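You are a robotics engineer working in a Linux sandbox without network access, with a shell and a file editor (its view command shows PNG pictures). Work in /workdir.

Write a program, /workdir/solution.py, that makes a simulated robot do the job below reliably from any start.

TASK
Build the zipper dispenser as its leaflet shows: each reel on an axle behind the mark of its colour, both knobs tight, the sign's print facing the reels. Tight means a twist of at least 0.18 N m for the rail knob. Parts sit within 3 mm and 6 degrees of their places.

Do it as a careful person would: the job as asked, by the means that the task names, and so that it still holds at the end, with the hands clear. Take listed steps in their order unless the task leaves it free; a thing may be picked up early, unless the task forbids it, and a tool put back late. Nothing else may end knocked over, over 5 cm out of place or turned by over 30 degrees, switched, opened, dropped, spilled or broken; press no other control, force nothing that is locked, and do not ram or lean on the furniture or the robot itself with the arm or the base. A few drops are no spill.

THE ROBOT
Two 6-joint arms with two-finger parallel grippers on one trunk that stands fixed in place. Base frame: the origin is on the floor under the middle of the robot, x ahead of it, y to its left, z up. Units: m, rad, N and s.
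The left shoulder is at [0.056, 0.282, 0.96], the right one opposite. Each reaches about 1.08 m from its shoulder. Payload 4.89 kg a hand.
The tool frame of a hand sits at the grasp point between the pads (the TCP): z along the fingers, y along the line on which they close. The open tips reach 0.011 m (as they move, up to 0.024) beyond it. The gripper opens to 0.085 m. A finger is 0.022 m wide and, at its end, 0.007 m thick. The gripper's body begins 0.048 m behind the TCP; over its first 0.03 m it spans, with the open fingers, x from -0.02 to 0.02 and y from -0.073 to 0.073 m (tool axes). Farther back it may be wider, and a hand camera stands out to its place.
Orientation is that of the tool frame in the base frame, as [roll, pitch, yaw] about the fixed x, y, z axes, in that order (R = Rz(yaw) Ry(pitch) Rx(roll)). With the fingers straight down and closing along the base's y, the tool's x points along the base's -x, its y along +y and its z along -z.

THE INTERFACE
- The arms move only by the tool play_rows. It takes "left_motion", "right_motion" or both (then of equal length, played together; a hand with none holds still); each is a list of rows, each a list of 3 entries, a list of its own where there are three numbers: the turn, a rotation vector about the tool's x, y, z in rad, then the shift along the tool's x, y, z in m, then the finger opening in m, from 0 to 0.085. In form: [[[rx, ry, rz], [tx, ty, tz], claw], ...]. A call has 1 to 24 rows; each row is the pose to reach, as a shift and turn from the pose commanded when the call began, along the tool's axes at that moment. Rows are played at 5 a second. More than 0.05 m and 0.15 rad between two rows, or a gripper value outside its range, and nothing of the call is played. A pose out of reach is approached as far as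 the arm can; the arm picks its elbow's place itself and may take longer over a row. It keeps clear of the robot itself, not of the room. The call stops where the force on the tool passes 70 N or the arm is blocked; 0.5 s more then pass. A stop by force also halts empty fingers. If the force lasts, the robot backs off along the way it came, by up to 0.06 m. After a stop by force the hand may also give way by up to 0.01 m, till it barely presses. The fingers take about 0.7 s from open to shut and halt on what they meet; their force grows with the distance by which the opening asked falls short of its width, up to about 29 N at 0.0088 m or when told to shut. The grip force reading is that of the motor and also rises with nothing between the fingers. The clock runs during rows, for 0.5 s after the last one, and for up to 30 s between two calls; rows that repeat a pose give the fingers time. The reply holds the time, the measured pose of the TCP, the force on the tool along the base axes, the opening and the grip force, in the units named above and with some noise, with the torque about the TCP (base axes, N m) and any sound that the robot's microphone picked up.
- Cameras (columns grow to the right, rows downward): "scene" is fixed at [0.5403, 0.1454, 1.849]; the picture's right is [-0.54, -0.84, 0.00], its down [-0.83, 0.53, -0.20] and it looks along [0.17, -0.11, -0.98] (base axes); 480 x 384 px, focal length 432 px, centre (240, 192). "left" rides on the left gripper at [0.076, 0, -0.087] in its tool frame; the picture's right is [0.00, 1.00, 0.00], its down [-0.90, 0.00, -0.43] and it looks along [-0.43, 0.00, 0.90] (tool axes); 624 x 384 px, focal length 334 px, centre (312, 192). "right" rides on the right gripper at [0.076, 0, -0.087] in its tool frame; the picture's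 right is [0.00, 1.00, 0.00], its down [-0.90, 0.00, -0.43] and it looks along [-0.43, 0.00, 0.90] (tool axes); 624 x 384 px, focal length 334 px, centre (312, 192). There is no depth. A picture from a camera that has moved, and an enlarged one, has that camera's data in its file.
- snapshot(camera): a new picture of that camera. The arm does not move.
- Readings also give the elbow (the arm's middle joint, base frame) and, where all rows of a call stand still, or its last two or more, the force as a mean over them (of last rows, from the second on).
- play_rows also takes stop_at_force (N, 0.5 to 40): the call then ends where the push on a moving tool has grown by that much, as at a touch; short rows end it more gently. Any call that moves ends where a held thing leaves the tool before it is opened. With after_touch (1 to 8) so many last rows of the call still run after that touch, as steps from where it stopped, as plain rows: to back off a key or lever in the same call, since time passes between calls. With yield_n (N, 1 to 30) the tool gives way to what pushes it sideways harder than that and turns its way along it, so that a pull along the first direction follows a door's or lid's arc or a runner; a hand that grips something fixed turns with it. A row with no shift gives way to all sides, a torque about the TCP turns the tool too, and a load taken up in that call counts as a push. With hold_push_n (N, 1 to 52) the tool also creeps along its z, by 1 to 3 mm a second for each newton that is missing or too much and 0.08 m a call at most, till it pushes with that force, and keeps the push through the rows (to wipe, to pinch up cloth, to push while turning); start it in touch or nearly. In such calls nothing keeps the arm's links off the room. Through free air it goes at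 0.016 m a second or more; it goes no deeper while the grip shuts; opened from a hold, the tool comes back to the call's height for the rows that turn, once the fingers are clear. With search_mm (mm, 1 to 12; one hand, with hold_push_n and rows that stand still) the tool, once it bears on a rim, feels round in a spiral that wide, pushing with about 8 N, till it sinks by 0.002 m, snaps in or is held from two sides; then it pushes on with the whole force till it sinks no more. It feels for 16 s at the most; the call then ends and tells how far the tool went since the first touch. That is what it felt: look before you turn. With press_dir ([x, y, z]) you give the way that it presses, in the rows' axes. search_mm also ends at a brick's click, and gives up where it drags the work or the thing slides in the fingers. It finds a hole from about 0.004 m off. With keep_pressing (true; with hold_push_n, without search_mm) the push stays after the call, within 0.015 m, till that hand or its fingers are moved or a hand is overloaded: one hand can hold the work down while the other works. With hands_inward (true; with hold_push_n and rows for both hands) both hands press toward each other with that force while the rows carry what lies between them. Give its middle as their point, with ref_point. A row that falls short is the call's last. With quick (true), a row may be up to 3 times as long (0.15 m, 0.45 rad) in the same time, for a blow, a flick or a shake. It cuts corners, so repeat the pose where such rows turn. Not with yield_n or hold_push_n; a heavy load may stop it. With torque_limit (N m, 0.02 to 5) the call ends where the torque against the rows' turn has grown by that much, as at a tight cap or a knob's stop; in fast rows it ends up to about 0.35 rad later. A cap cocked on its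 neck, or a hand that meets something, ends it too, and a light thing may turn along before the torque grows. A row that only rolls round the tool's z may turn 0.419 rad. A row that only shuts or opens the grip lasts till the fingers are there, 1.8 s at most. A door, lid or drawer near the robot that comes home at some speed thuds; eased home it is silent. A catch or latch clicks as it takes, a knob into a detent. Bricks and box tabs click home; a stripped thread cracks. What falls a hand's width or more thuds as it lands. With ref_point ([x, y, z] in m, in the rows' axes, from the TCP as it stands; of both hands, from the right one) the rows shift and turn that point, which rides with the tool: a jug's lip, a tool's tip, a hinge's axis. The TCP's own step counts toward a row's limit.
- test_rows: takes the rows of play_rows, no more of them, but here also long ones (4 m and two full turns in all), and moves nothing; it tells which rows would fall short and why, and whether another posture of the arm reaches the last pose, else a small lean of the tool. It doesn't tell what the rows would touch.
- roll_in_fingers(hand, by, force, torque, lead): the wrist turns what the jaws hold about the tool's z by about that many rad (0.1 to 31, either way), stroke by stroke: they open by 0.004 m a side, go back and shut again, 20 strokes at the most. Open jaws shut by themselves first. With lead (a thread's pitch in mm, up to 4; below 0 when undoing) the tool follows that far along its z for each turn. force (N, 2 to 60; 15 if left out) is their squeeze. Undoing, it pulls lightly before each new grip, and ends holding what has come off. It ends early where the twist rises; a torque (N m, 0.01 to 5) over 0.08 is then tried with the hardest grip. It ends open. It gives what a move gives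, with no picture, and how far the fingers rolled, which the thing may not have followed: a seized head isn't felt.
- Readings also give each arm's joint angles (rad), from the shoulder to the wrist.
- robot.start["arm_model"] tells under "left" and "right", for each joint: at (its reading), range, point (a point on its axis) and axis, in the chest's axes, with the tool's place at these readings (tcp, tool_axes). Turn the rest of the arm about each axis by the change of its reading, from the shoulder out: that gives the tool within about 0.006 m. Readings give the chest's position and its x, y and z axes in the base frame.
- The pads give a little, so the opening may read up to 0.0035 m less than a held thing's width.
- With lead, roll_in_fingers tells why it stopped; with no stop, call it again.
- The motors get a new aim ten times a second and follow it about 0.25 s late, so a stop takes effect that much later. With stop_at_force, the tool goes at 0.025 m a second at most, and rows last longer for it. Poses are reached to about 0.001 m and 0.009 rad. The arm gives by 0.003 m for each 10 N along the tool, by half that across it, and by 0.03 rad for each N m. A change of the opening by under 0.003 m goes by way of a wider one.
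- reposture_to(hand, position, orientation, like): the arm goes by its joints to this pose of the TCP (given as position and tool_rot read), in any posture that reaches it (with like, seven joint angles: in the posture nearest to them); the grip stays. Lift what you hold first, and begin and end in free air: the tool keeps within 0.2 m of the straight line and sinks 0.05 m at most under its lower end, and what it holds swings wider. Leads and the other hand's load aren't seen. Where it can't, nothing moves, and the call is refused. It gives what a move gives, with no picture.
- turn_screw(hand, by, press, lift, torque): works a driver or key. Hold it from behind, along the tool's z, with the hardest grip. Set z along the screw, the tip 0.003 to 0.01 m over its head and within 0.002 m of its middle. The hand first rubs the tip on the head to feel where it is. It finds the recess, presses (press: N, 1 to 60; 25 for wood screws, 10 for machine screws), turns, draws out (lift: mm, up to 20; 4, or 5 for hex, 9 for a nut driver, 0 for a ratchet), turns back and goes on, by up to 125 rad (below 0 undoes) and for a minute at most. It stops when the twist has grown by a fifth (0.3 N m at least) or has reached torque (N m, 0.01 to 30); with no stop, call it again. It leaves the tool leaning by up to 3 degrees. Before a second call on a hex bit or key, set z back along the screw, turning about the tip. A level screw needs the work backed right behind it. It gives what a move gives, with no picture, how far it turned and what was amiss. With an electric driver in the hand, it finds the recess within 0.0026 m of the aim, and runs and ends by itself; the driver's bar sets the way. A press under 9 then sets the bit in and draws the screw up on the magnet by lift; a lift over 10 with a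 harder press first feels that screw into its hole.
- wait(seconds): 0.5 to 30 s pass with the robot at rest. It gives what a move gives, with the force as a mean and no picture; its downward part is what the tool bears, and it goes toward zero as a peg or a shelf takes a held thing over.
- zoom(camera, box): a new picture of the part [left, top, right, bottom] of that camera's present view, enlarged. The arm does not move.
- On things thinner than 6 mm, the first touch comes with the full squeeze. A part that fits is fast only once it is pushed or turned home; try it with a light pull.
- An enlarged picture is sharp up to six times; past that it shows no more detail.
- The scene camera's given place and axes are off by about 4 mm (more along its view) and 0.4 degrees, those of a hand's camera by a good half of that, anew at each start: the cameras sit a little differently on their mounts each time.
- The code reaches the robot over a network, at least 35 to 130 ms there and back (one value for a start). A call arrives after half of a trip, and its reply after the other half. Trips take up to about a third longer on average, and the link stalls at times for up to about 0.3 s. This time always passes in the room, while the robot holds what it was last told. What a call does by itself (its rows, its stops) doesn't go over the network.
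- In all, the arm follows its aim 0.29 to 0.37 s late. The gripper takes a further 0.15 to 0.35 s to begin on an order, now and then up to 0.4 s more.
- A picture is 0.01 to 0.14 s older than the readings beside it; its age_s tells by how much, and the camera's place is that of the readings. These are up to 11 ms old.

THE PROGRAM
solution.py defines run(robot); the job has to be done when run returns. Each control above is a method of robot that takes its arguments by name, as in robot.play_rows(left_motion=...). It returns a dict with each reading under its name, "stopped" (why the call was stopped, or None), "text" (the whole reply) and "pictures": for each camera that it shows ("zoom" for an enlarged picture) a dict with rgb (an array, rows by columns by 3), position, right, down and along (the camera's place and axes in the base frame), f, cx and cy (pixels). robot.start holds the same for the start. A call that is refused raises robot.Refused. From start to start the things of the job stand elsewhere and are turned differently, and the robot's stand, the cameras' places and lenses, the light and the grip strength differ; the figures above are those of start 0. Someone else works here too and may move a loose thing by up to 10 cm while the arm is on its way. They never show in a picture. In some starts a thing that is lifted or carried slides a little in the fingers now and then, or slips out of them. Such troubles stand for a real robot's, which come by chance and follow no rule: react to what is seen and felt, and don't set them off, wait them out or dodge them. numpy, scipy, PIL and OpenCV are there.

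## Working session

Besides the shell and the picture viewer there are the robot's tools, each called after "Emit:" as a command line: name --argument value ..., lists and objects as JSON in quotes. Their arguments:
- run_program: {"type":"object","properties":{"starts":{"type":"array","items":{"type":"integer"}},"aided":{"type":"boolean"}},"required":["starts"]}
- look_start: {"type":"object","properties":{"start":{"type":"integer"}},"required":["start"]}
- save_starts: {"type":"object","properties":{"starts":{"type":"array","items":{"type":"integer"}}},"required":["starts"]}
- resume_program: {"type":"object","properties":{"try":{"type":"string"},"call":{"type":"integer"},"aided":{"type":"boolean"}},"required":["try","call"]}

Start 0 reads:
t: 0.0
left_position: [0.555, 0.2714, 1.0648]
left_tool_rot: [-3.141, 0.0, 3.142]
left_ft_force: [0.0, -0.6, -0.4]
left_moment: [-0.03, 0.0, 0.0]
left_grip_width: 0.0853
left_finger_force: 0.1
left_joint angles: [0.028, 0.035, 0.0, 1.737, 1.772, 1.571, 0.028]
left_elbow: [0.0727, 0.4111, 1.384]
right_position: [0.5461, -0.126, 1.0684]
right_tool_rot: [3.14, 0.0, 3.14]
right_ft_force: [0.3, -0.6, 0.1]
right_moment: [0.04, -0.02, 0.02]
right_grip_width: 0.0854
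right_finger_force: 0.0
right_joint angles: [0.305, 0.155, 0.0, 1.593, 1.751, 1.571, 0.307]
right_elbow: [0.1198, -0.3936, 1.3794]
chest position: [0.0, 0.0001, 0.9599]
chest axes: [[1.0, -0.0004, 0.0], [0.0004, 1.0, 0.0], [0.0, 0.0, 1.0]]
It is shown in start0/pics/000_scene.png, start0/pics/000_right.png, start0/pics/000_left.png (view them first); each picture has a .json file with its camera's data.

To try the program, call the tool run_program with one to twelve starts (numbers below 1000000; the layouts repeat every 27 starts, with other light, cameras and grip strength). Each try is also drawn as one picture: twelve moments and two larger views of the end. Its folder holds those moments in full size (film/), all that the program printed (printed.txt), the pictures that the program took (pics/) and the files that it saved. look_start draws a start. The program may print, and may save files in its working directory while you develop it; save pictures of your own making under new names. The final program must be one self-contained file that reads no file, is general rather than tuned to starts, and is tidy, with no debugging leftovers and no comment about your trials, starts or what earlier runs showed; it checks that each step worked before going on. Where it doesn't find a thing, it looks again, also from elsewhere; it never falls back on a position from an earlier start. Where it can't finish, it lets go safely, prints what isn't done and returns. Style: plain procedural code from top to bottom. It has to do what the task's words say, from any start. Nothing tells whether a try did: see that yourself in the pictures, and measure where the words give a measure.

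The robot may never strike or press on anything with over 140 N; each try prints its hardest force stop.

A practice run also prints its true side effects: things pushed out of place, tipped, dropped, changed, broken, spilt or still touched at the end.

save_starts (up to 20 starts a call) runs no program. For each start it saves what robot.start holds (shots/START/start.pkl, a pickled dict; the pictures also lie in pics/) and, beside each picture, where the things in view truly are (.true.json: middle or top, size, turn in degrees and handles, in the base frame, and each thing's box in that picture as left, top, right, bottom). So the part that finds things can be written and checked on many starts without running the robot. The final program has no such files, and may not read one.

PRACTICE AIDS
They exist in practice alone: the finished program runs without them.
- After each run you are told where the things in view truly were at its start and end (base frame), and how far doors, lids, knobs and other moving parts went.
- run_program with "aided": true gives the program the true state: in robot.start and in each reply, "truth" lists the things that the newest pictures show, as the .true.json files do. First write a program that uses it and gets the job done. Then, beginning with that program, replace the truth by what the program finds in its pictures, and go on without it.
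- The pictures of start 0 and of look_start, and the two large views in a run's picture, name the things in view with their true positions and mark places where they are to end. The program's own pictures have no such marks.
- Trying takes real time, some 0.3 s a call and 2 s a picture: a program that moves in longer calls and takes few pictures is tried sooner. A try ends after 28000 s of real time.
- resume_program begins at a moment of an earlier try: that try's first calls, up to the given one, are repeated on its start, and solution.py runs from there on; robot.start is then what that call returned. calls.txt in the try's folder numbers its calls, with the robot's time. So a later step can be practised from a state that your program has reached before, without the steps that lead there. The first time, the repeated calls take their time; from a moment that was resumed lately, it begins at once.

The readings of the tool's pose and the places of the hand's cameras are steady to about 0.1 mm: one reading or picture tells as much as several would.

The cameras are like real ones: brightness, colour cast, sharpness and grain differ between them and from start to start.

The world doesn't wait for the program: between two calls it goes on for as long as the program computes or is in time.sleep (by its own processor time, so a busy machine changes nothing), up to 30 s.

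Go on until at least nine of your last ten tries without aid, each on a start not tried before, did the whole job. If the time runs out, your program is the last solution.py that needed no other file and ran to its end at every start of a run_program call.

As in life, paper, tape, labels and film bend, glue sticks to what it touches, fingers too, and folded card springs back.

```bash
cd /workdir; ls -laR . | head -50; cat start0/pics/*.json
```

```text
.:
total 16
drwxr-xr-x  4 agent agent 4096 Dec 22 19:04 .
drwxr-xr-x 22 root  root  4096 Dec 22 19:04 ..
drwxr-xr-x  2 agent agent 4096 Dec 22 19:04 pics
drwxr-xr-x  3 agent agent 4096 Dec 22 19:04 start0

./pics:
total 8
drwxr-xr-x 2 agent agent 4096 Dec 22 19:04 .
drwxr-xr-x 4 agent agent 4096 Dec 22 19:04 ..

./start0:
total 12
drwxr-xr-x 3 agent agent 4096 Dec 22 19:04 .
drwxr-xr-x 4 agent agent 4096 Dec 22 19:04 ..
drwxr-xr-x 2 agent agent 4096 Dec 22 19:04 pics

./start0/pics:
total 948
drwxr-xr-x 2 agent agent   4096 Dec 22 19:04 .
drwxr-xr-x 3 agent agent   4096 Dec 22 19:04 ..
-rw-r--r-- 1 agent agent    192 Jan  1  1970 000_left.json
-rw-r--r-- 1 agent agent 323243 Jan  1  1970 000_left.png
-rw-r--r-- 1 agent agent    194 Jan  1  1970 000_right.json
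-rw-r--r-- 1 agent agent 311009 Jan  1  1970 000_right.png
-rw-r--r-- 1 agent agent    198 Jan  1  1970 000_scene.json
-rw-r--r-- 1 agent agent 315329 Jan  1  1970 000_scene.png
{"position": [0.4796, 0.2708, 1.1522], "right": [0.0, 1.0, 0.0002], "down": [0.9033, -0.0001, 0.4292], "along": [0.4292, 0.0001, -0.9033], "f": 334.1, "cx": 312.0, "cy": 192.0, "age_s": 0.029}{"position": [0.47, -0.1261, 1.1547], "right": [0.0006, 1.0, 0.0012], "down": [0.9032, -0.0011, 0.4292], "along": [0.4292, 0.0008, -0.9032], "f": 334.1, "cx": 312.0, "cy": 192.0, "age_s": 0.039}{"position": [0.5403, 0.1454, 1.849], "right": [-0.5368, -0.8437, 0.0], "down": [-0.8274, 0.5264, -0.1959], "along": [0.1653, -0.1052, -0.9806], "f": 432.0, "cx": 240.0, "cy": 192.0, "age_s": 0.024}
```

View /workdir/start0/pics/000_scene.png

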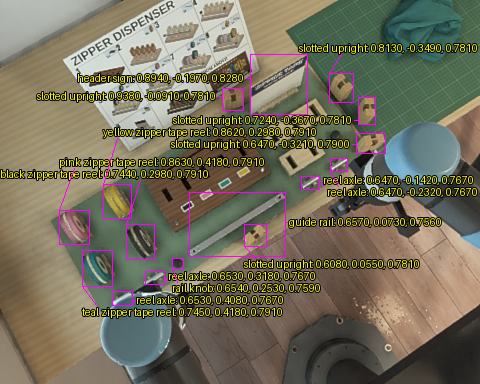

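View /workdir/start0/pics/000_right.png

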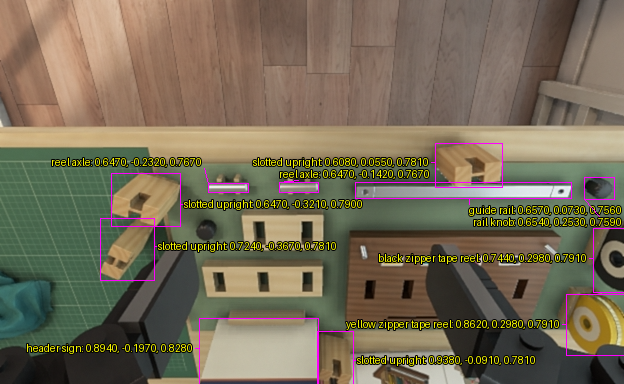

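View /workdir/start0/pics/000_left.png

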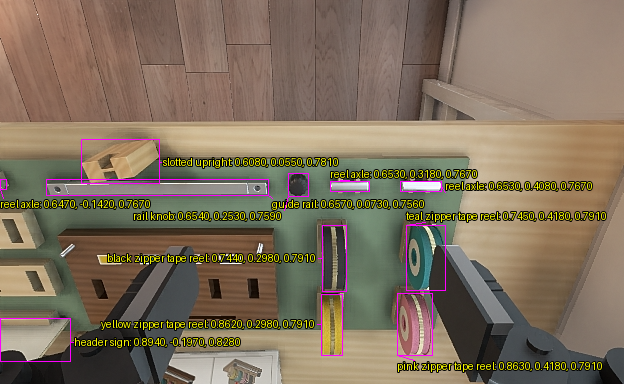

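```bash
cd /workdir; cat > solution.py <<'EOF'
import numpy as np
from PIL import Image
def run(robot):
    print(robot.start.keys())
    for k,v in robot.start.items():
        if k not in ('pictures',): print(k, v)
    for i,b in enumerate([[50,0,270,150],[60,10,160,90],[130,0,230,80],[90,60,190,140],[160,40,260,120],[140,130,290,260],[240,40,400,200],[40,170,200,310]]):
        r=robot.zoom(camera='scene',box=b)
        p=r['pictures']['zoom']
        print({k:v for k,v in p.items() if k!='rgb'}, p['rgb'].shape)
        Image.fromarray(p['rgb']).save(f'z{i}.png')
    print(r)
EOF
nproc; free -g; python3 -c "import cv2, scipy, numpy; print(cv2.__version__, scipy.__version__, numpy.__version__)"; pip list 2>/dev/null
```

```text
2
               total        used        free      shared  buff/cache   available
Mem:               3           0           3           0           0           3
Swap:              0           0           0
4.12.0 1.16.1 2.3.5
```

Emit:
run_program --starts '[0]' --aided true

```text
start 0: the program ran to its end; ended at 1 s after 8 calls; force stops 0; side effects: none; picture: runs/001_start0/film.png
truly, at the start (base frame, m): slotted upright middle [0.724, -0.367, 0.781], turned 57.0 degrees; slotted upright middle [0.813, -0.349, 0.781], turned 94.0 degrees; slotted upright middle [0.938, -0.091, 0.781], turned -18.0 degrees; slotted upright middle [0.608, 0.055, 0.781], turned 8.0 degrees; slotted upright middle [0.647, -0.321, 0.79], turned 159.0 degrees; reel axle middle [0.653, 0.408, 0.767], turned 180.0 degrees; black zipper tape reel middle [0.744, 0.298, 0.791], turned 180.0 degrees; reel axle middle [0.653, 0.318, 0.767], turned 180.0 degrees; pink zipper tape reel middle [0.863, 0.418, 0.791], turned 180.0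 degrees; reel axle middle [0.647, -0.142, 0.767], turned 180.0 degrees; teal zipper tape reel middle [0.745, 0.418, 0.791], turned 180.0 degrees; reel axle middle [0.647, -0.232, 0.767], turned 180.0 degrees; yellow zipper tape reel middle [0.862, 0.298, 0.791], turned 180.0 degrees; guide rail middle [0.657, 0.073, 0.756], turned -90.0 degrees; header sign middle [0.894, -0.197, 0.828], turned -90.0 degrees; rail knob middle [0.654, 0.253, 0.759], turned -90.0 degrees
truly, at the end (base frame, m): slotted upright middle [0.724, -0.367, 0.781], turned 57.0 degrees; slotted upright middle [0.813, -0.349, 0.781], turned 94.0 degrees; slotted upright middle [0.938, -0.091, 0.781], turned -18.0 degrees; slotted upright middle [0.608, 0.055, 0.781], turned 8.0 degrees; slotted upright middle [0.647, -0.321, 0.79], turned 159.0 degrees; reel axle middle [0.653, 0.408, 0.767], turned 180.0 degrees; black zipper tape reel middle [0.744, 0.298, 0.791], turned 180.0 degrees; reel axle middle [0.653, 0.318, 0.767], turned 180.0 degrees; pink zipper tape reel middle [0.863, 0.418, 0.791], turned 180.0 degrees; reel axle middle [0.647, -0.142, 0.767], turned 180.0 degrees; teal zipper tape reel middle [0.745, 0.418, 0.791], turned 180.0 degrees; reel axle middle [0.647, -0.232, 0.767], turned 180.0 degrees; yellow zipper tape reel middle [0.862, 0.298, 0.791], turned 180.0 degrees; guide rail middle [0.657, 0.073, 0.756], turned -90.0 degrees; header sign middle [0.894, -0.197, 0.828], turned -90.0 degrees; rail knob middle [0.654, 0.253, 0.759], turned -90.0 degrees
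0.761, 0.773]}, {'name': 'pink zipper tape reel', 'centre': [0.863, 0.418, 0.791], 'size': [0.084, 0.084, 0.026], 'yaw': 180.0, 'tilt': 90, 'foot_top_z': [0.747, 0.835]}, {'name': 'reel axle', 'centre': [0.647, -0.142, 0.767], 'size': [0.012, 0.012, 0.049], 'yaw': 180.0, 'tilt': 90, 'foot_top_z': [0.761, 0.773]}, {'name': 'teal zipper tape reel', 'centre': [0.745, 0.418, 0.791], 'size': [0.084, 0.084, 0.026], 'yaw': 180.0, 'tilt': 90, 'foot_top_z': [0.747, 0.835]}, {'name': 'reel axle', 'centre': [0.647, -0.232, 0.767], 'size': [0.012, 0.012, 0.049], 'yaw': 180.0, 'tilt': 90, 'foot_top_z': [0.761, 0.773]}, {'name': 'yellow zipper tape reel', 'centre': [0.862, 0.298, 0.791], 'size': [0.084, 0.084, 0.026], 'yaw': 180.0, 'tilt': 90, 'foot_top_z': [0.747, 0.835]}, {'name': 'guide rail', 'centre': [0.657, 0.073, 0.756], 'size': [0.28, 0.016, 0.014], 'yaw': -90.0, 'tilt': 0, 'foot_top_z': [0.749, 0.763]}, {'name': 'header sign', 'centre': [0.894, -0.197, 0.828], 'size': [0.16, 0.005, 0.15], 'yaw': -90.0, 'tilt': 3, 'foot_top_z': [0.753, 0.903]}, {'name': 'rail knob', 'centre': [0.654, 0.253, 0.759], 'size': [0.026, 0.026, 0.02], 'yaw': -90.0, 'tilt': 0, 'foot_top_z': [0.749, 0.769]}], 'pictures': {'zoom': {'position': array([0.5403, 0.1454, 1.849 ]), 'right': array([-0.5368, -0.8437,  0.    ]), 'down': array([-0.8274,  0.5264, -0.1959]), 'along': array([ 0.1653, -0.1052, -0.9806]), 'f': 1185.0, 'cx': 569.1, 'cy': 60.3, 'age_s': 0.029, 'rgb': array([[[149, 137, 105],
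        [150, 138, 107],
        [151, 139, 108],
        ...,
        [ 45,  38,  32],
        [ 62,  55,  48],
        [ 68,  60,  54]],

       [[150, 139, 108],
        [151, 139, 109],
        [152, 140, 110],
        ...,
        [ 37,  31,  24],
        [ 53,  46,  40],
        [ 79,  73,  67]],

       [[151, 139, 109],
        [151, 140, 109],
        [151, 139, 109],
        ...,
        [ 24,  18,  11],
        [ 44,  38,  32],
        [ 51,  46,  39]],

       ...,

       [[123, 102,  74],
        [124, 103,  74],
        [124, 103,  74],
        ...,
        [ 89,  78,  71],
        [ 90,  78,  70],
        [ 90,  78,  70]],

       [[122, 101,  72],
        [124, 103,  74],
        [123, 102,  73],
        ...,
        [ 90,  79,  71],
        [ 90,  78,  71],
        [ 90,  78,  70]],

       [[121, 100,  71],
        [123, 101,  73],
        [124, 102,  74],
        ...,
        [ 90,  78,  70],
        [ 89,  77,  69],
        [ 88,  77,  68]]], shape=(384, 480, 3), dtype=uint8)}}}
```

```bash
cd /workdir; ls -R runs/001_start0; head -c 7000 runs/001_start0/printed.txt; cat runs/001_start0/calls.txt
```

```text
runs/001_start0:
calls.txt
film
film.png
pics
printed.txt
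solution.py
z0.png
z1.png
z2.png
z3.png
z4.png
z5.png
z6.png
z7.png

runs/001_start0/film:
00_0s.png
01_0s.png
02_0s.png
03_0s.png
04_0s.png
05_0s.png
06_1s.png
07_1s.png
08_1s.png
09_1s.png
10_1s.png
11_1s.png

runs/001_start0/pics:
000_left.json
000_left.png
000_right.json
000_right.png
000_scene.json
000_scene.png
001_zoom.json
001_zoom.png
002_zoom.json
002_zoom.png
003_zoom.json
003_zoom.png
004_zoom.json
004_zoom.png
005_zoom.json
005_zoom.png
006_zoom.json
006_zoom.png
007_zoom.json
007_zoom.png
008_zoom.json
008_zoom.png
dict_keys(['stopped', 'text', 't', 'left_position', 'left_tool_rot', 'left_ft_force', 'left_moment', 'left_grip_width', 'left_finger_force', 'left_joint angles', 'left_elbow', 'right_position', 'right_tool_rot', 'right_ft_force', 'right_moment', 'right_grip_width', 'right_finger_force', 'right_joint angles', 'right_elbow', 'chest position', 'chest axes', 'truth', 'pictures', 'arm_model'])
stopped None
text t: 0.0
left_position: [0.555, 0.2714, 1.0648]
left_tool_rot: [-3.141, 0.0, 3.142]
left_ft_force: [0.0, -0.6, -0.4]
left_moment: [-0.03, 0.0, 0.0]
left_grip_width: 0.0853
left_finger_force: 0.1
left_joint angles: [0.028, 0.035, 0.0, 1.737, 1.772, 1.571, 0.028]
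left_elbow: [0.0727, 0.4111, 1.384]
right_position: [0.5461, -0.126, 1.0684]
right_tool_rot: [3.14, 0.0, 3.14]
right_ft_force: [0.3, -0.6, 0.1]
right_moment: [0.04, -0.02, 0.02]
right_grip_width: 0.0854
right_finger_force: 0.0
right_joint angles: [0.305, 0.155, 0.0, 1.593, 1.751, 1.571, 0.307]
right_elbow: [0.1198, -0.3936, 1.3794]
chest position: [0.0, 0.0001, 0.9599]
chest axes: [[1.0, -0.0004, 0.0], [0.0004, 1.0, 0.0], [0.0, 0.0, 1.0]]
t 0.0
left_position [0.555, 0.2714, 1.0648]
left_tool_rot [-3.141, 0.0, 3.142]
left_ft_force [0.0, -0.6, -0.4]
left_moment [-0.03, 0.0, 0.0]
left_grip_width 0.0853
left_finger_force 0.1
left_joint angles [0.028, 0.035, 0.0, 1.737, 1.772, 1.571, 0.028]
left_elbow [0.0727, 0.4111, 1.384]
right_position [0.5461, -0.126, 1.0684]
right_tool_rot [3.14, 0.0, 3.14]
right_ft_force [0.3, -0.6, 0.1]
right_moment [0.04, -0.02, 0.02]
right_grip_width 0.0854
right_finger_force 0.0
right_joint angles [0.305, 0.155, 0.0, 1.593, 1.751, 1.571, 0.307]
right_elbow [0.1198, -0.3936, 1.3794]
chest position [0.0, 0.0001, 0.9599]
chest axes [[1.0, -0.0004, 0.0], [0.0004, 1.0, 0.0], [0.0, 0.0, 1.0]]
truth [{'name': 'slotted upright', 'centre': [0.724, -0.367, 0.781], 'size': [0.024, 0.05, 0.082], 'yaw': 57.0, 'tilt': 0, 'foot_top_z': [0.74, 0.822]}, {'name': 'slotted upright', 'centre': [0.813, -0.349, 0.781], 'size': [0.024, 0.05, 0.082], 'yaw': 94.0, 'tilt': 0, 'foot_top_z': [0.74, 0.822]}, {'name': 'slotted upright', 'centre': [0.938, -0.091, 0.781], 'size': [0.024, 0.05, 0.082], 'yaw': -18.0, 'tilt': 0, 'foot_top_z': [0.74, 0.822]}, {'name': 'slotted upright', 'centre': [0.608, 0.055, 0.781], 'size': [0.024, 0.05, 0.082], 'yaw': 8.0, 'tilt': 0, 'foot_top_z': [0.74, 0.822]}, {'name': 'slotted upright', 'centre': [0.647, -0.321, 0.79], 'size': [0.024, 0.05, 0.082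], 'yaw': 159.0, 'tilt': 0, 'foot_top_z': [0.749, 0.831]}, {'name': 'reel axle', 'centre': [0.653, 0.408, 0.767], 'size': [0.012, 0.012, 0.049], 'yaw': 180.0, 'tilt': 90, 'foot_top_z': [0.761, 0.773]}, {'name': 'black zipper tape reel', 'centre': [0.744, 0.298, 0.791], 'size': [0.084, 0.084, 0.026], 'yaw': 180.0, 'tilt': 90, 'foot_top_z': [0.747, 0.835]}, {'name': 'reel axle', 'centre': [0.653, 0.318, 0.767], 'size': [0.012, 0.012, 0.049], 'yaw': 180.0, 'tilt': 90, 'foot_top_z': [0.761, 0.773]}, {'name': 'pink zipper tape reel', 'centre': [0.863, 0.418, 0.791], 'size': [0.084, 0.084, 0.026], 'yaw': 180.0, 'tilt': 90, 'foot_top_z': [0.747, 0.835]}, {'name': 'reel axle', 'centre': [0.647, -0.142, 0.767], 'size': [0.012, 0.012, 0.049], 'yaw': 180.0, 'tilt': 90, 'foot_top_z': [0.761, 0.773]}, {'name': 'teal zipper tape reel', 'centre': [0.745, 0.418, 0.791], 'size': [0.084, 0.084, 0.026], 'yaw': 180.0, 'tilt': 90, 'foot_top_z': [0.747, 0.835]}, {'name': 'reel axle', 'centre': [0.647, -0.232, 0.767], 'size': [0.012, 0.012, 0.049], 'yaw': 180.0, 'tilt': 90, 'foot_top_z': [0.761, 0.773]}, {'name': 'yellow zipper tape reel', 'centre': [0.862, 0.298, 0.791], 'size': [0.084, 0.084, 0.026], 'yaw': 180.0, 'tilt': 90, 'foot_top_z': [0.747, 0.835]}, {'name': 'guide rail', 'centre': [0.657, 0.073, 0.756], 'size': [0.28, 0.016, 0.014], 'yaw': -90.0, 'tilt': 0, 'foot_top_z': [0.749, 0.763]}, {'name': 'header sign', 'centre': [0.894, -0.197, 0.828], 'size': [0.16, 0.005, 0.15], 'yaw': -90.0, 'tilt': 3, 'foot_top_z': [0.753, 0.903]}, {'name': 'rail knob', 'centre': [0.654, 0.253, 0.759], 'size': [0.026, 0.026, 0.02], 'yaw': -90.0, 'tilt': 0, 'foot_top_z': [0.749, 0.769]}]
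arm_model {'left': {'at': [0.0288, 0.03491, 0.0, 1.7359, 1.77116, 1.57045, 0.02845], 'range': [[-2.96706, 2.96706], [-1.65806, 1.95477], [0.0, 0.0], [0.03491, 2.86234], [-1.15192, 4.76475], [-2.96706, 2.96706], [-3.05433, 3.05433]], 'point': [[0.06, 0.42, 0.0], [0.056, 0.2821, 0.0], [0.056, 0.2821, 0.0], [0.0746, 0.4126, 0.4247], [0.4587, 0.4015, 0.3468], [0.455, 0.2746, 0.3468], [0.555, 0.2717, 0.2469]], 'axis': [[0.0, 0.0, -1.0], [0.0287, 0.9996, 0.0], [0.0, 0.0, 0.0], [0.0287, 0.9996, 0.0], [-0.0287, -0.9996, 0.0], [0.9996, -0.0287, 0.0003], [-0.0003, 0.0003, 1.0]], 'slides': [False, False, False, False, False, False, False], 'tcp': [0.5551, 0.2716, 0.1048], 'tool_axes': [[-1.0, 0.0002, -0.0003], [0.0002, 1.0, -0.0003], [0.0003, -0.0003, -1.0]]}, 'right': {'at': [0.30561, 0.15621, 0.0, 1.59296, 1.74987, 1.5701, 0.30631], 'range': [[-2.96706, 2.96706], [-1.65806, 1.95477], [0.0, 0.0], [0.03491, 2.86234], [-1.15192, 4.76475], [-2.96706, 2.96706], [-3.05433, 3.05433]], 'point': [[0.06, -0.42, 0.0], [0.0185, -0.2884, 0.0], [0.0185, -0.2884, 0.0], [0.1209, -0.3934, 0.4198], [0.4888, -0.2774, 0.3503], [0.4506, -0.1562, 0.3503], [0.546, -0.1261, 0.2504]], 'axis': [[0.0, 0.0, 1.0], [-0.3009, 0.9537, 0.0], [0.0, 0.0, 0.0], [-0.3009, 0.9537, 0.0], [0.3009, -0.9537, 0.0], [-0.9537, -0.3009, -0.0008], [0.0006, 0.0009, -1.0]], 'slides': [False, False, False, False, False, False, False], 'tcp': [0.5461, -0.1259, 0.1083], 'tool_axes': [[-1.0, 0.0007, -0.0006], [0.0007, 1.0, 0.0009], [0.0006, 0.0009, -1.0]]}}
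{'position': array([0.5403, 0.1454, 1.849 ]), 'right': array([-0.5368, -0.8437,  0.    ]), 'down': array([-0.8274,  0.5264, -0.1959]), 'along': array([ 0.1653, -0.1052, -0.9806]), 'f': 942.6, 'cx': 414.5, 'cy': 418.9, 'age_s': 0.031} (384, 480, 3)
{'position': array([0.5403, 0.1454, 1.849 ]), 'right': array([-0.5368, -0.8437,  0.    ]), 'down': array([-0.8274,  0.5264, -0.1959]), 'along': array([ 0.1653, -0.1052, -0.9806]), 'f': 2073.8, 'cx': 864.0, 'cy': 873.6, 'age_s': 0.047} (384, 480, 3)
{'position': array([0.5403, 0.1454, 1.849 ]), 'right': array([-0.5368, -0.8437,  0.    ]), 'down': array([-0.8274,  0.5264, -0.1959]), 'along': array([ 0.1653, -0.1052, -0.9806]), 'f': 2073.8, 'cx': 528.0, 'cy': 921.6, 'age_s': 0.04} (384, 480, 3)
{'position': array([0.5403, 0.1454, 1.849 ]), 'right': array([-0.5368, -0.8437,  0.    ]), 'down': array([-0.8274,  0.5264, -0.1959]), 'along': array([ 0.1653, -0.1052, -0.9806]), 'f': 2073.8, 'cx': 720.0, 'cy': 633.6, 'age_s': 0.033} (384, 480, 3)
{'position': array([0.5403, 0.1454, 1.849 ]), 'right': array([-0.5368, -0.8437,  0.    ]), 'down': array([-0.8274,  0.5264, -0.1959]), 'along': array([ 0.1653, -0.1052, -0.9806]), 'f': 2073.8, 'cx': 384.0, 'cy': 729.6, 'age_s': 0.026} (384, 480, 3)
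{'position': array([0.5403, 0.1454, 1.849 ]), 'right': array([-0.5368, -0.84371 0.0 s zoom
2 0.2 s zoom
3 0.3 s zoom
4 0.5 s zoom
5 0.7 s zoom
6 0.8 s zoom
7 1.0 s zoom
8 1.1 s zoom
```

View /workdir/runs/001_start0/film.png

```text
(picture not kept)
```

```bash
cd /workdir; cat > mont.py <<'EOF'
import sys
from PIL import Image
def mont(files,out,cols=2,scale=1.0):
    ims=[Image.open(f).convert('RGB') for f in files]
    ims=[i.resize((int(i.width*scale),int(i.height*scale)),Image.LANCZOS) for i in ims]
    w=max(i.width for i in ims);h=max(i.height for i in ims)
    rows=(len(ims)+cols-1)//cols
    M=Image.new('RGB',(w*cols,h*rows))
    for k,i in enumerate(ims): M.paste(i,((k%cols)*w,(k//cols)*h))
    M.save(out)
if __name__=='__main__':
    mont(sys.argv[4:],sys.argv[1],int(sys.argv[2]),float(sys.argv[3]))
EOF
cd runs/001_start0; python3 ../../mont.py /tmp/a.png 2 1.6 z1.png z2.png z3.png z4.png;  python3 ../../mont.py /tmp/b.png 2 1.6 z0.png z5.png z6.png z7.png
```

```text
(no output)
```

View /tmp/a.png

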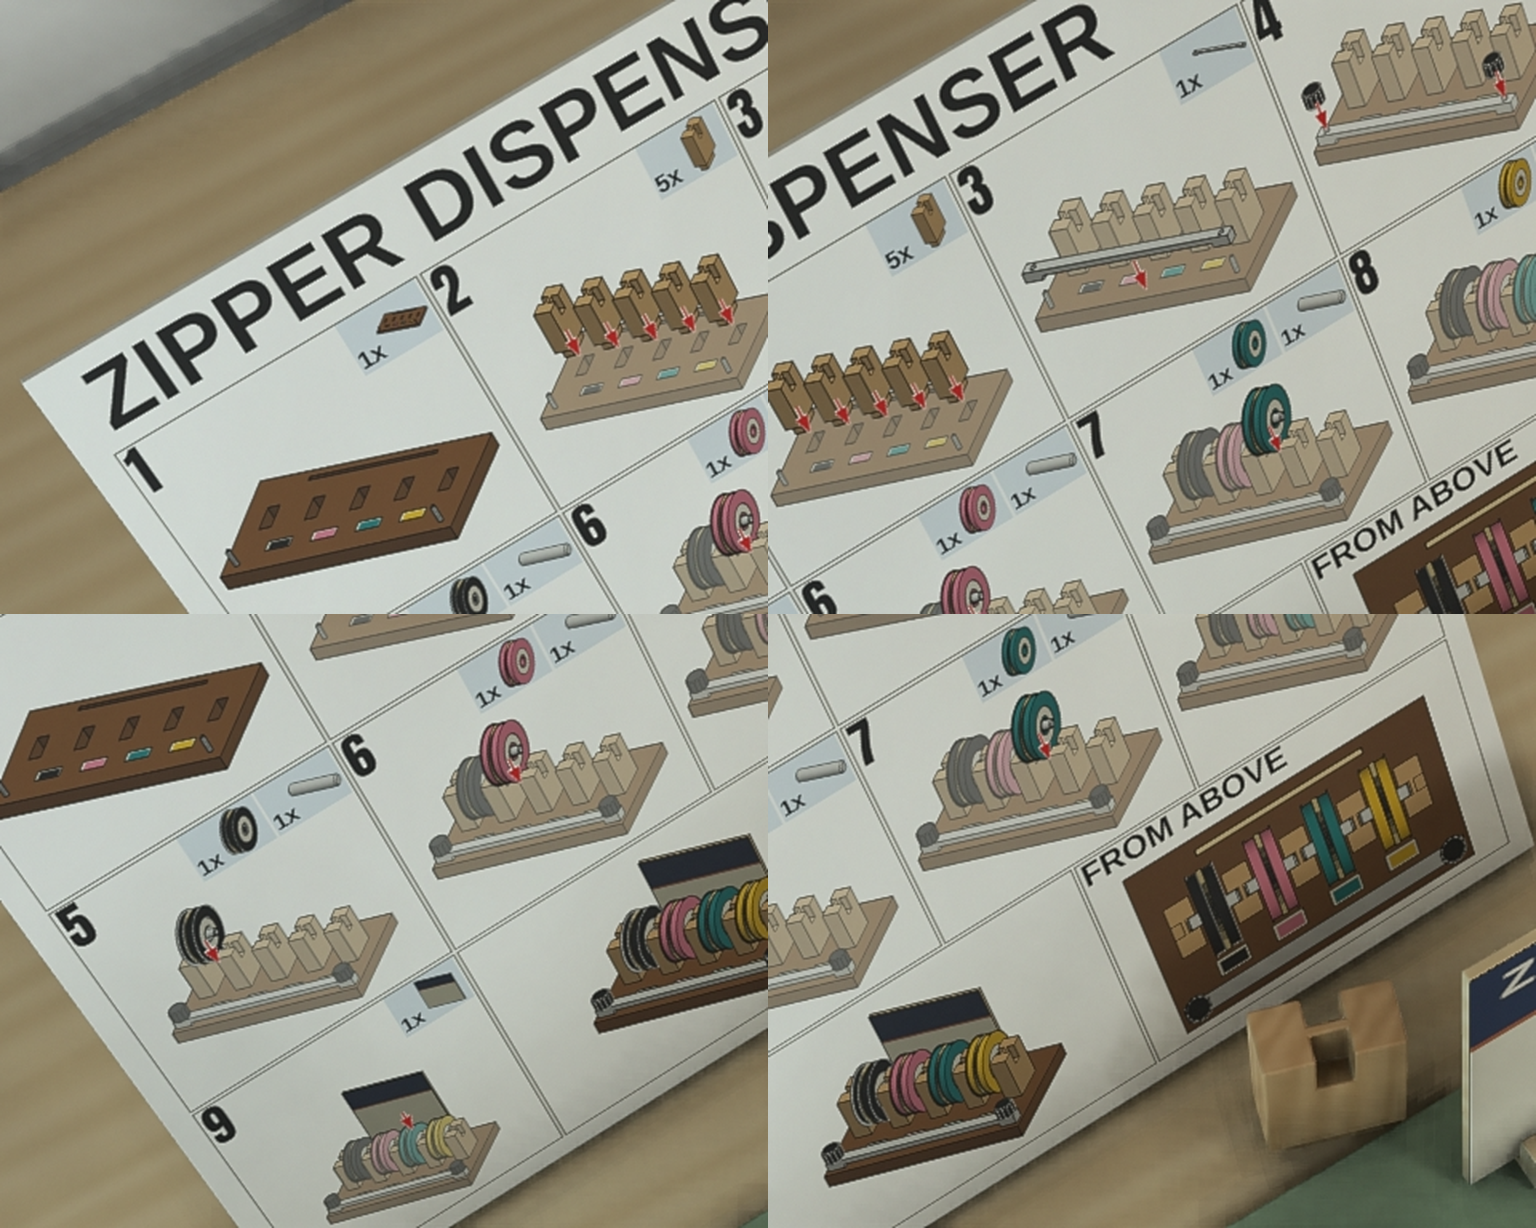

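View /tmp/b.png

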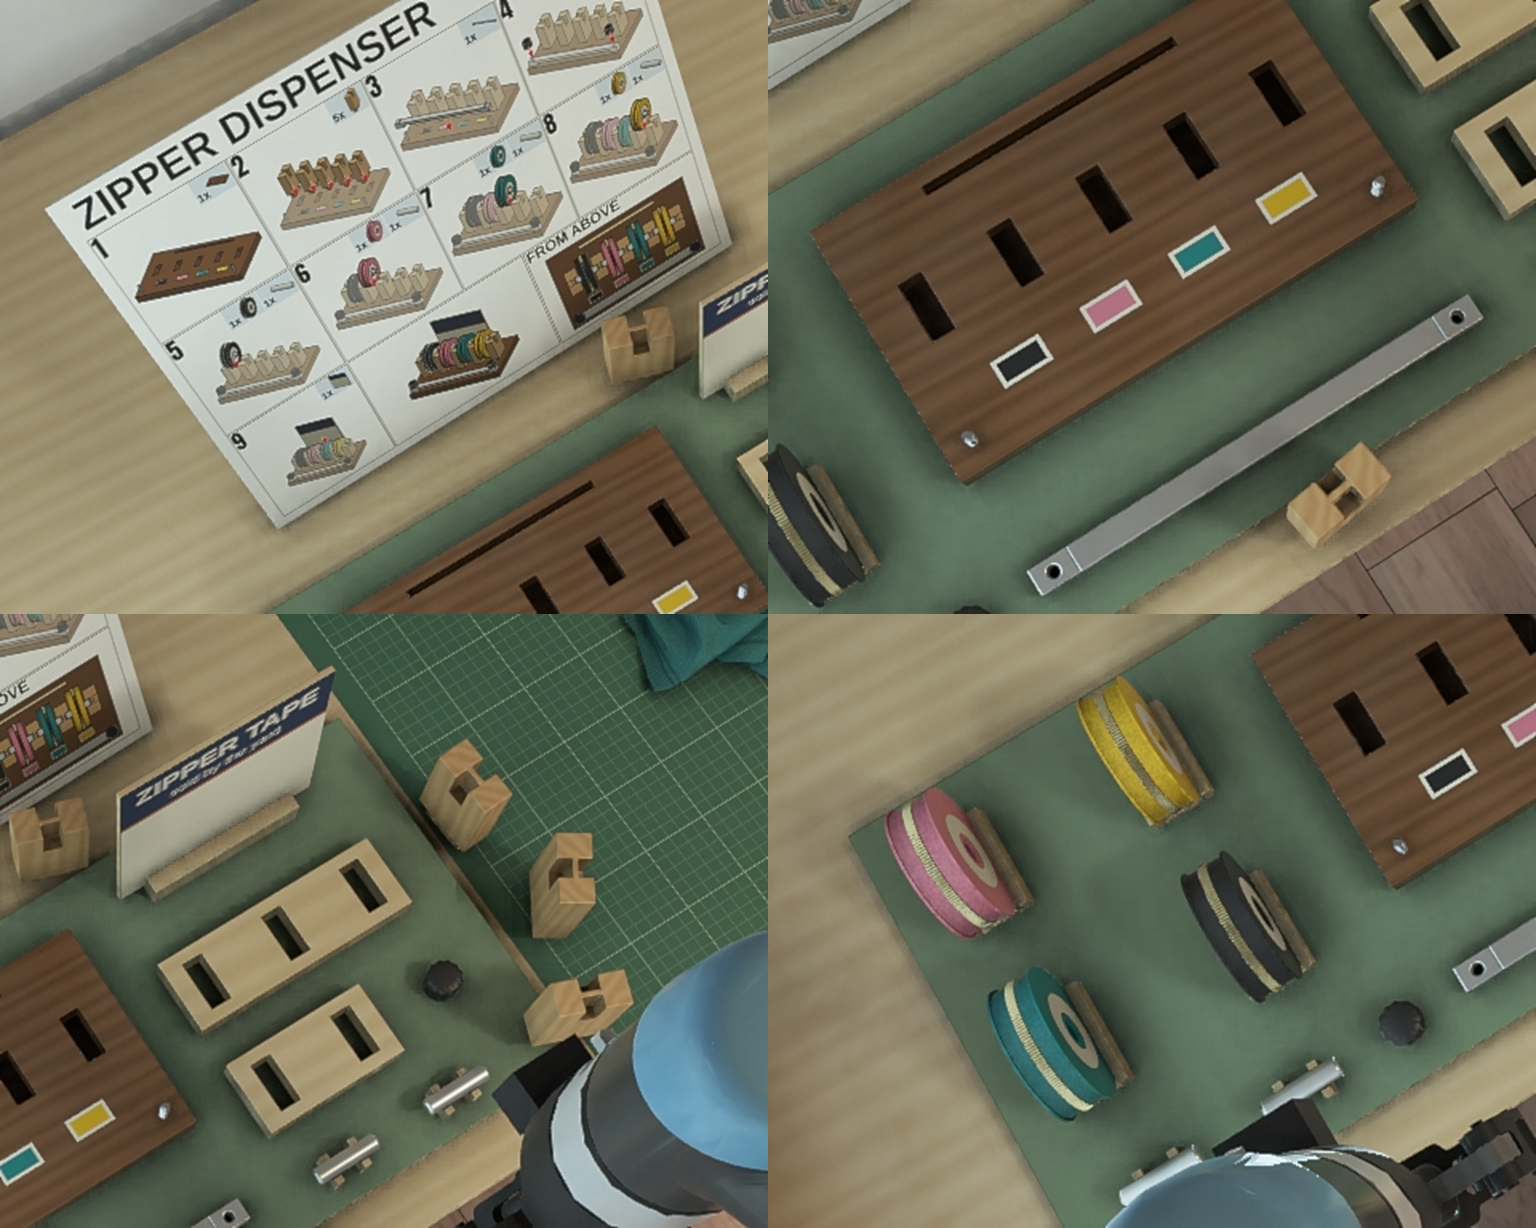

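Emit:
save_starts --starts '[0,1,2,3,4,5,6,7,8,9,10,11]'

```text
shots/0: start.pkl, pics/000_scene.true.json, pics/000_right.true.json, pics/000_left.true.json
shots/1: start.pkl, pics/000_scene.true.json, pics/000_right.true.json, pics/000_left.true.json
shots/2: start.pkl, pics/000_scene.true.json, pics/000_right.true.json, pics/000_left.true.json
shots/3: start.pkl, pics/000_scene.true.json, pics/000_right.true.json, pics/000_left.true.json
shots/4: start.pkl, pics/000_scene.true.json, pics/000_right.true.json, pics/000_left.true.json
shots/5: start.pkl, pics/000_scene.true.json, pics/000_right.true.json, pics/000_left.true.json
shots/6: start.pkl, pics/000_scene.true.json, pics/000_right.true.json, pics/000_left.true.json
shots/7: start.pkl, pics/000_scene.true.json, pics/000_right.true.json, pics/000_left.true.json
shots/8: start.pkl, pics/000_scene.true.json, pics/000_right.true.json, pics/000_left.true.json
shots/9: start.pkl, pics/000_scene.true.json, pics/000_right.true.json, pics/000_left.true.json
shots/10: start.pkl, pics/000_scene.true.json, pics/000_right.true.json, pics/000_left.true.json
shots/11: start.pkl, pics/000_scene.true.json, pics/000_right.true.json, pics/000_left.true.json
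```

```bash
cd /workdir; ls shots/1/pics; cat shots/1/pics/000_scene.true.json | head -c 3000; python3 mont.py /tmp/a.png 3 1.3 shots/{0,1,2,3,4,5}/pics/000_scene.png;  python3 mont.py /tmp/b.png 3 1.3 shots/{6,7,8,9,10,11}/pics/000_scene.png
```

```text
000_left.json
000_left.png
000_left.true.json
000_right.json
000_right.png
000_right.true.json
000_scene.json
000_scene.png
000_scene.true.json
{"time_s": 0.0, "things": [{"name": "slotted upright", "centre": [1.035, -0.314, 0.781], "size": [0.024, 0.05, 0.082], "yaw": 148.0, "tilt": 0, "foot_top_z": [0.74, 0.822], "box": [330, 175, 350, 200]}, {"name": "slotted upright", "centre": [0.987, -0.389, 0.781], "size": [0.024, 0.05, 0.082], "yaw": 164.0, "tilt": 0, "foot_top_z": [0.74, 0.822], "box": [346, 203, 366, 227]}, {"name": "slotted upright", "centre": [0.86, -0.407, 0.791], "size": [0.024, 0.05, 0.082], "yaw": -16.0, "tilt": 3, "foot_top_z": [0.748, 0.833], "box": [324, 242, 349, 265]}, {"name": "slotted upright", "centre": [0.652, -0.191, 0.781], "size": [0.024, 0.05, 0.082], "yaw": 14.0, "tilt": 0, "foot_top_z": [0.74, 0.822], "box": [216, 257, 237, 276]}, {"name": "slotted upright", "centre": [0.77, -0.426, 0.79], "size": [0.024, 0.05, 0.082], "yaw": 58.0, "tilt": 0, "foot_top_z": [0.749, 0.831], "box": [311, 275, 337, 294]}, {"name": "reel axle", "centre": [0.703, 0.308, 0.767], "size": [0.012, 0.012, 0.049], "yaw": 180.0, "tilt": 90, "foot_top_z": [0.761, 0.773]}, {"name": "black zipper tape reel", "centre": [0.794, 0.198, 0.791], "size": [0.084, 0.084, 0.026], "yaw": 180.0, "tilt": 90, "foot_top_z": [0.747, 0.835], "box": [142, 137, 168, 165]}, {"name": "reel axle", "centre": [0.703, 0.218, 0.767], "size": [0.012, 0.012, 0.049], "yaw": 180.0, "tilt": 90, "foot_top_z": [0.761, 0.773], "box": [125, 167, 139, 178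]}, {"name": "pink zipper tape reel", "centre": [0.912, 0.318, 0.791], "size": [0.084, 0.084, 0.026], "yaw": 180.0, "tilt": 90, "foot_top_z": [0.747, 0.835], "box": [140, 91, 164, 119]}, {"name": "reel axle", "centre": [0.697, -0.242, 0.767], "size": [0.012, 0.012, 0.049], "yaw": 180.0, "tilt": 90, "foot_top_z": [0.761, 0.773], "box": [243, 259, 256, 270]}, {"name": "teal zipper tape reel", "centre": [0.794, 0.318, 0.791], "size": [0.084, 0.084, 0.026], "yaw": 180.0, "tilt": 90, "foot_top_z": [0.747, 0.835], "box": [113, 116, 139, 144]}, {"name": "reel axle", "centre": [0.697, -0.332, 0.767], "size": [0.012, 0.012, 0.049], "yaw": 180.0, "tilt": 90, "foot_top_z": [0.761, 0.773]}, {"name": "yellow zipper tape reel", "centre": [0.912, 0.198, 0.791], "size": [0.084, 0.084, 0.026], "yaw": 180.0, "tilt": 90, "foot_top_z": [0.747, 0.835], "box": [168, 111, 192, 138]}, {"name": "guide rail", "centre": [0.707, -0.027, 0.756], "size": [0.28, 0.016, 0.014], "yaw": -90.0, "tilt": 0, "foot_top_z": [0.749, 0.763], "box": [157, 190, 234, 250]}, {"name": "header sign", "centre": [0.944, -0.297, 0.828], "size": [0.16, 0.005, 0.15], "yaw": -90.0, "tilt": 3, "foot_top_z": [0.753, 0.903], "box": [293, 175, 354, 229]}, {"name": "rail knob", "centre": [0.704, 0.153, 0.759], "size": [0.026, 0.026, 0.02], "yaw": -90.0, "tilt": 0, "foot_top_z": [0.749, 0.769], "box": [144, 180, 153, 190]}]}
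```

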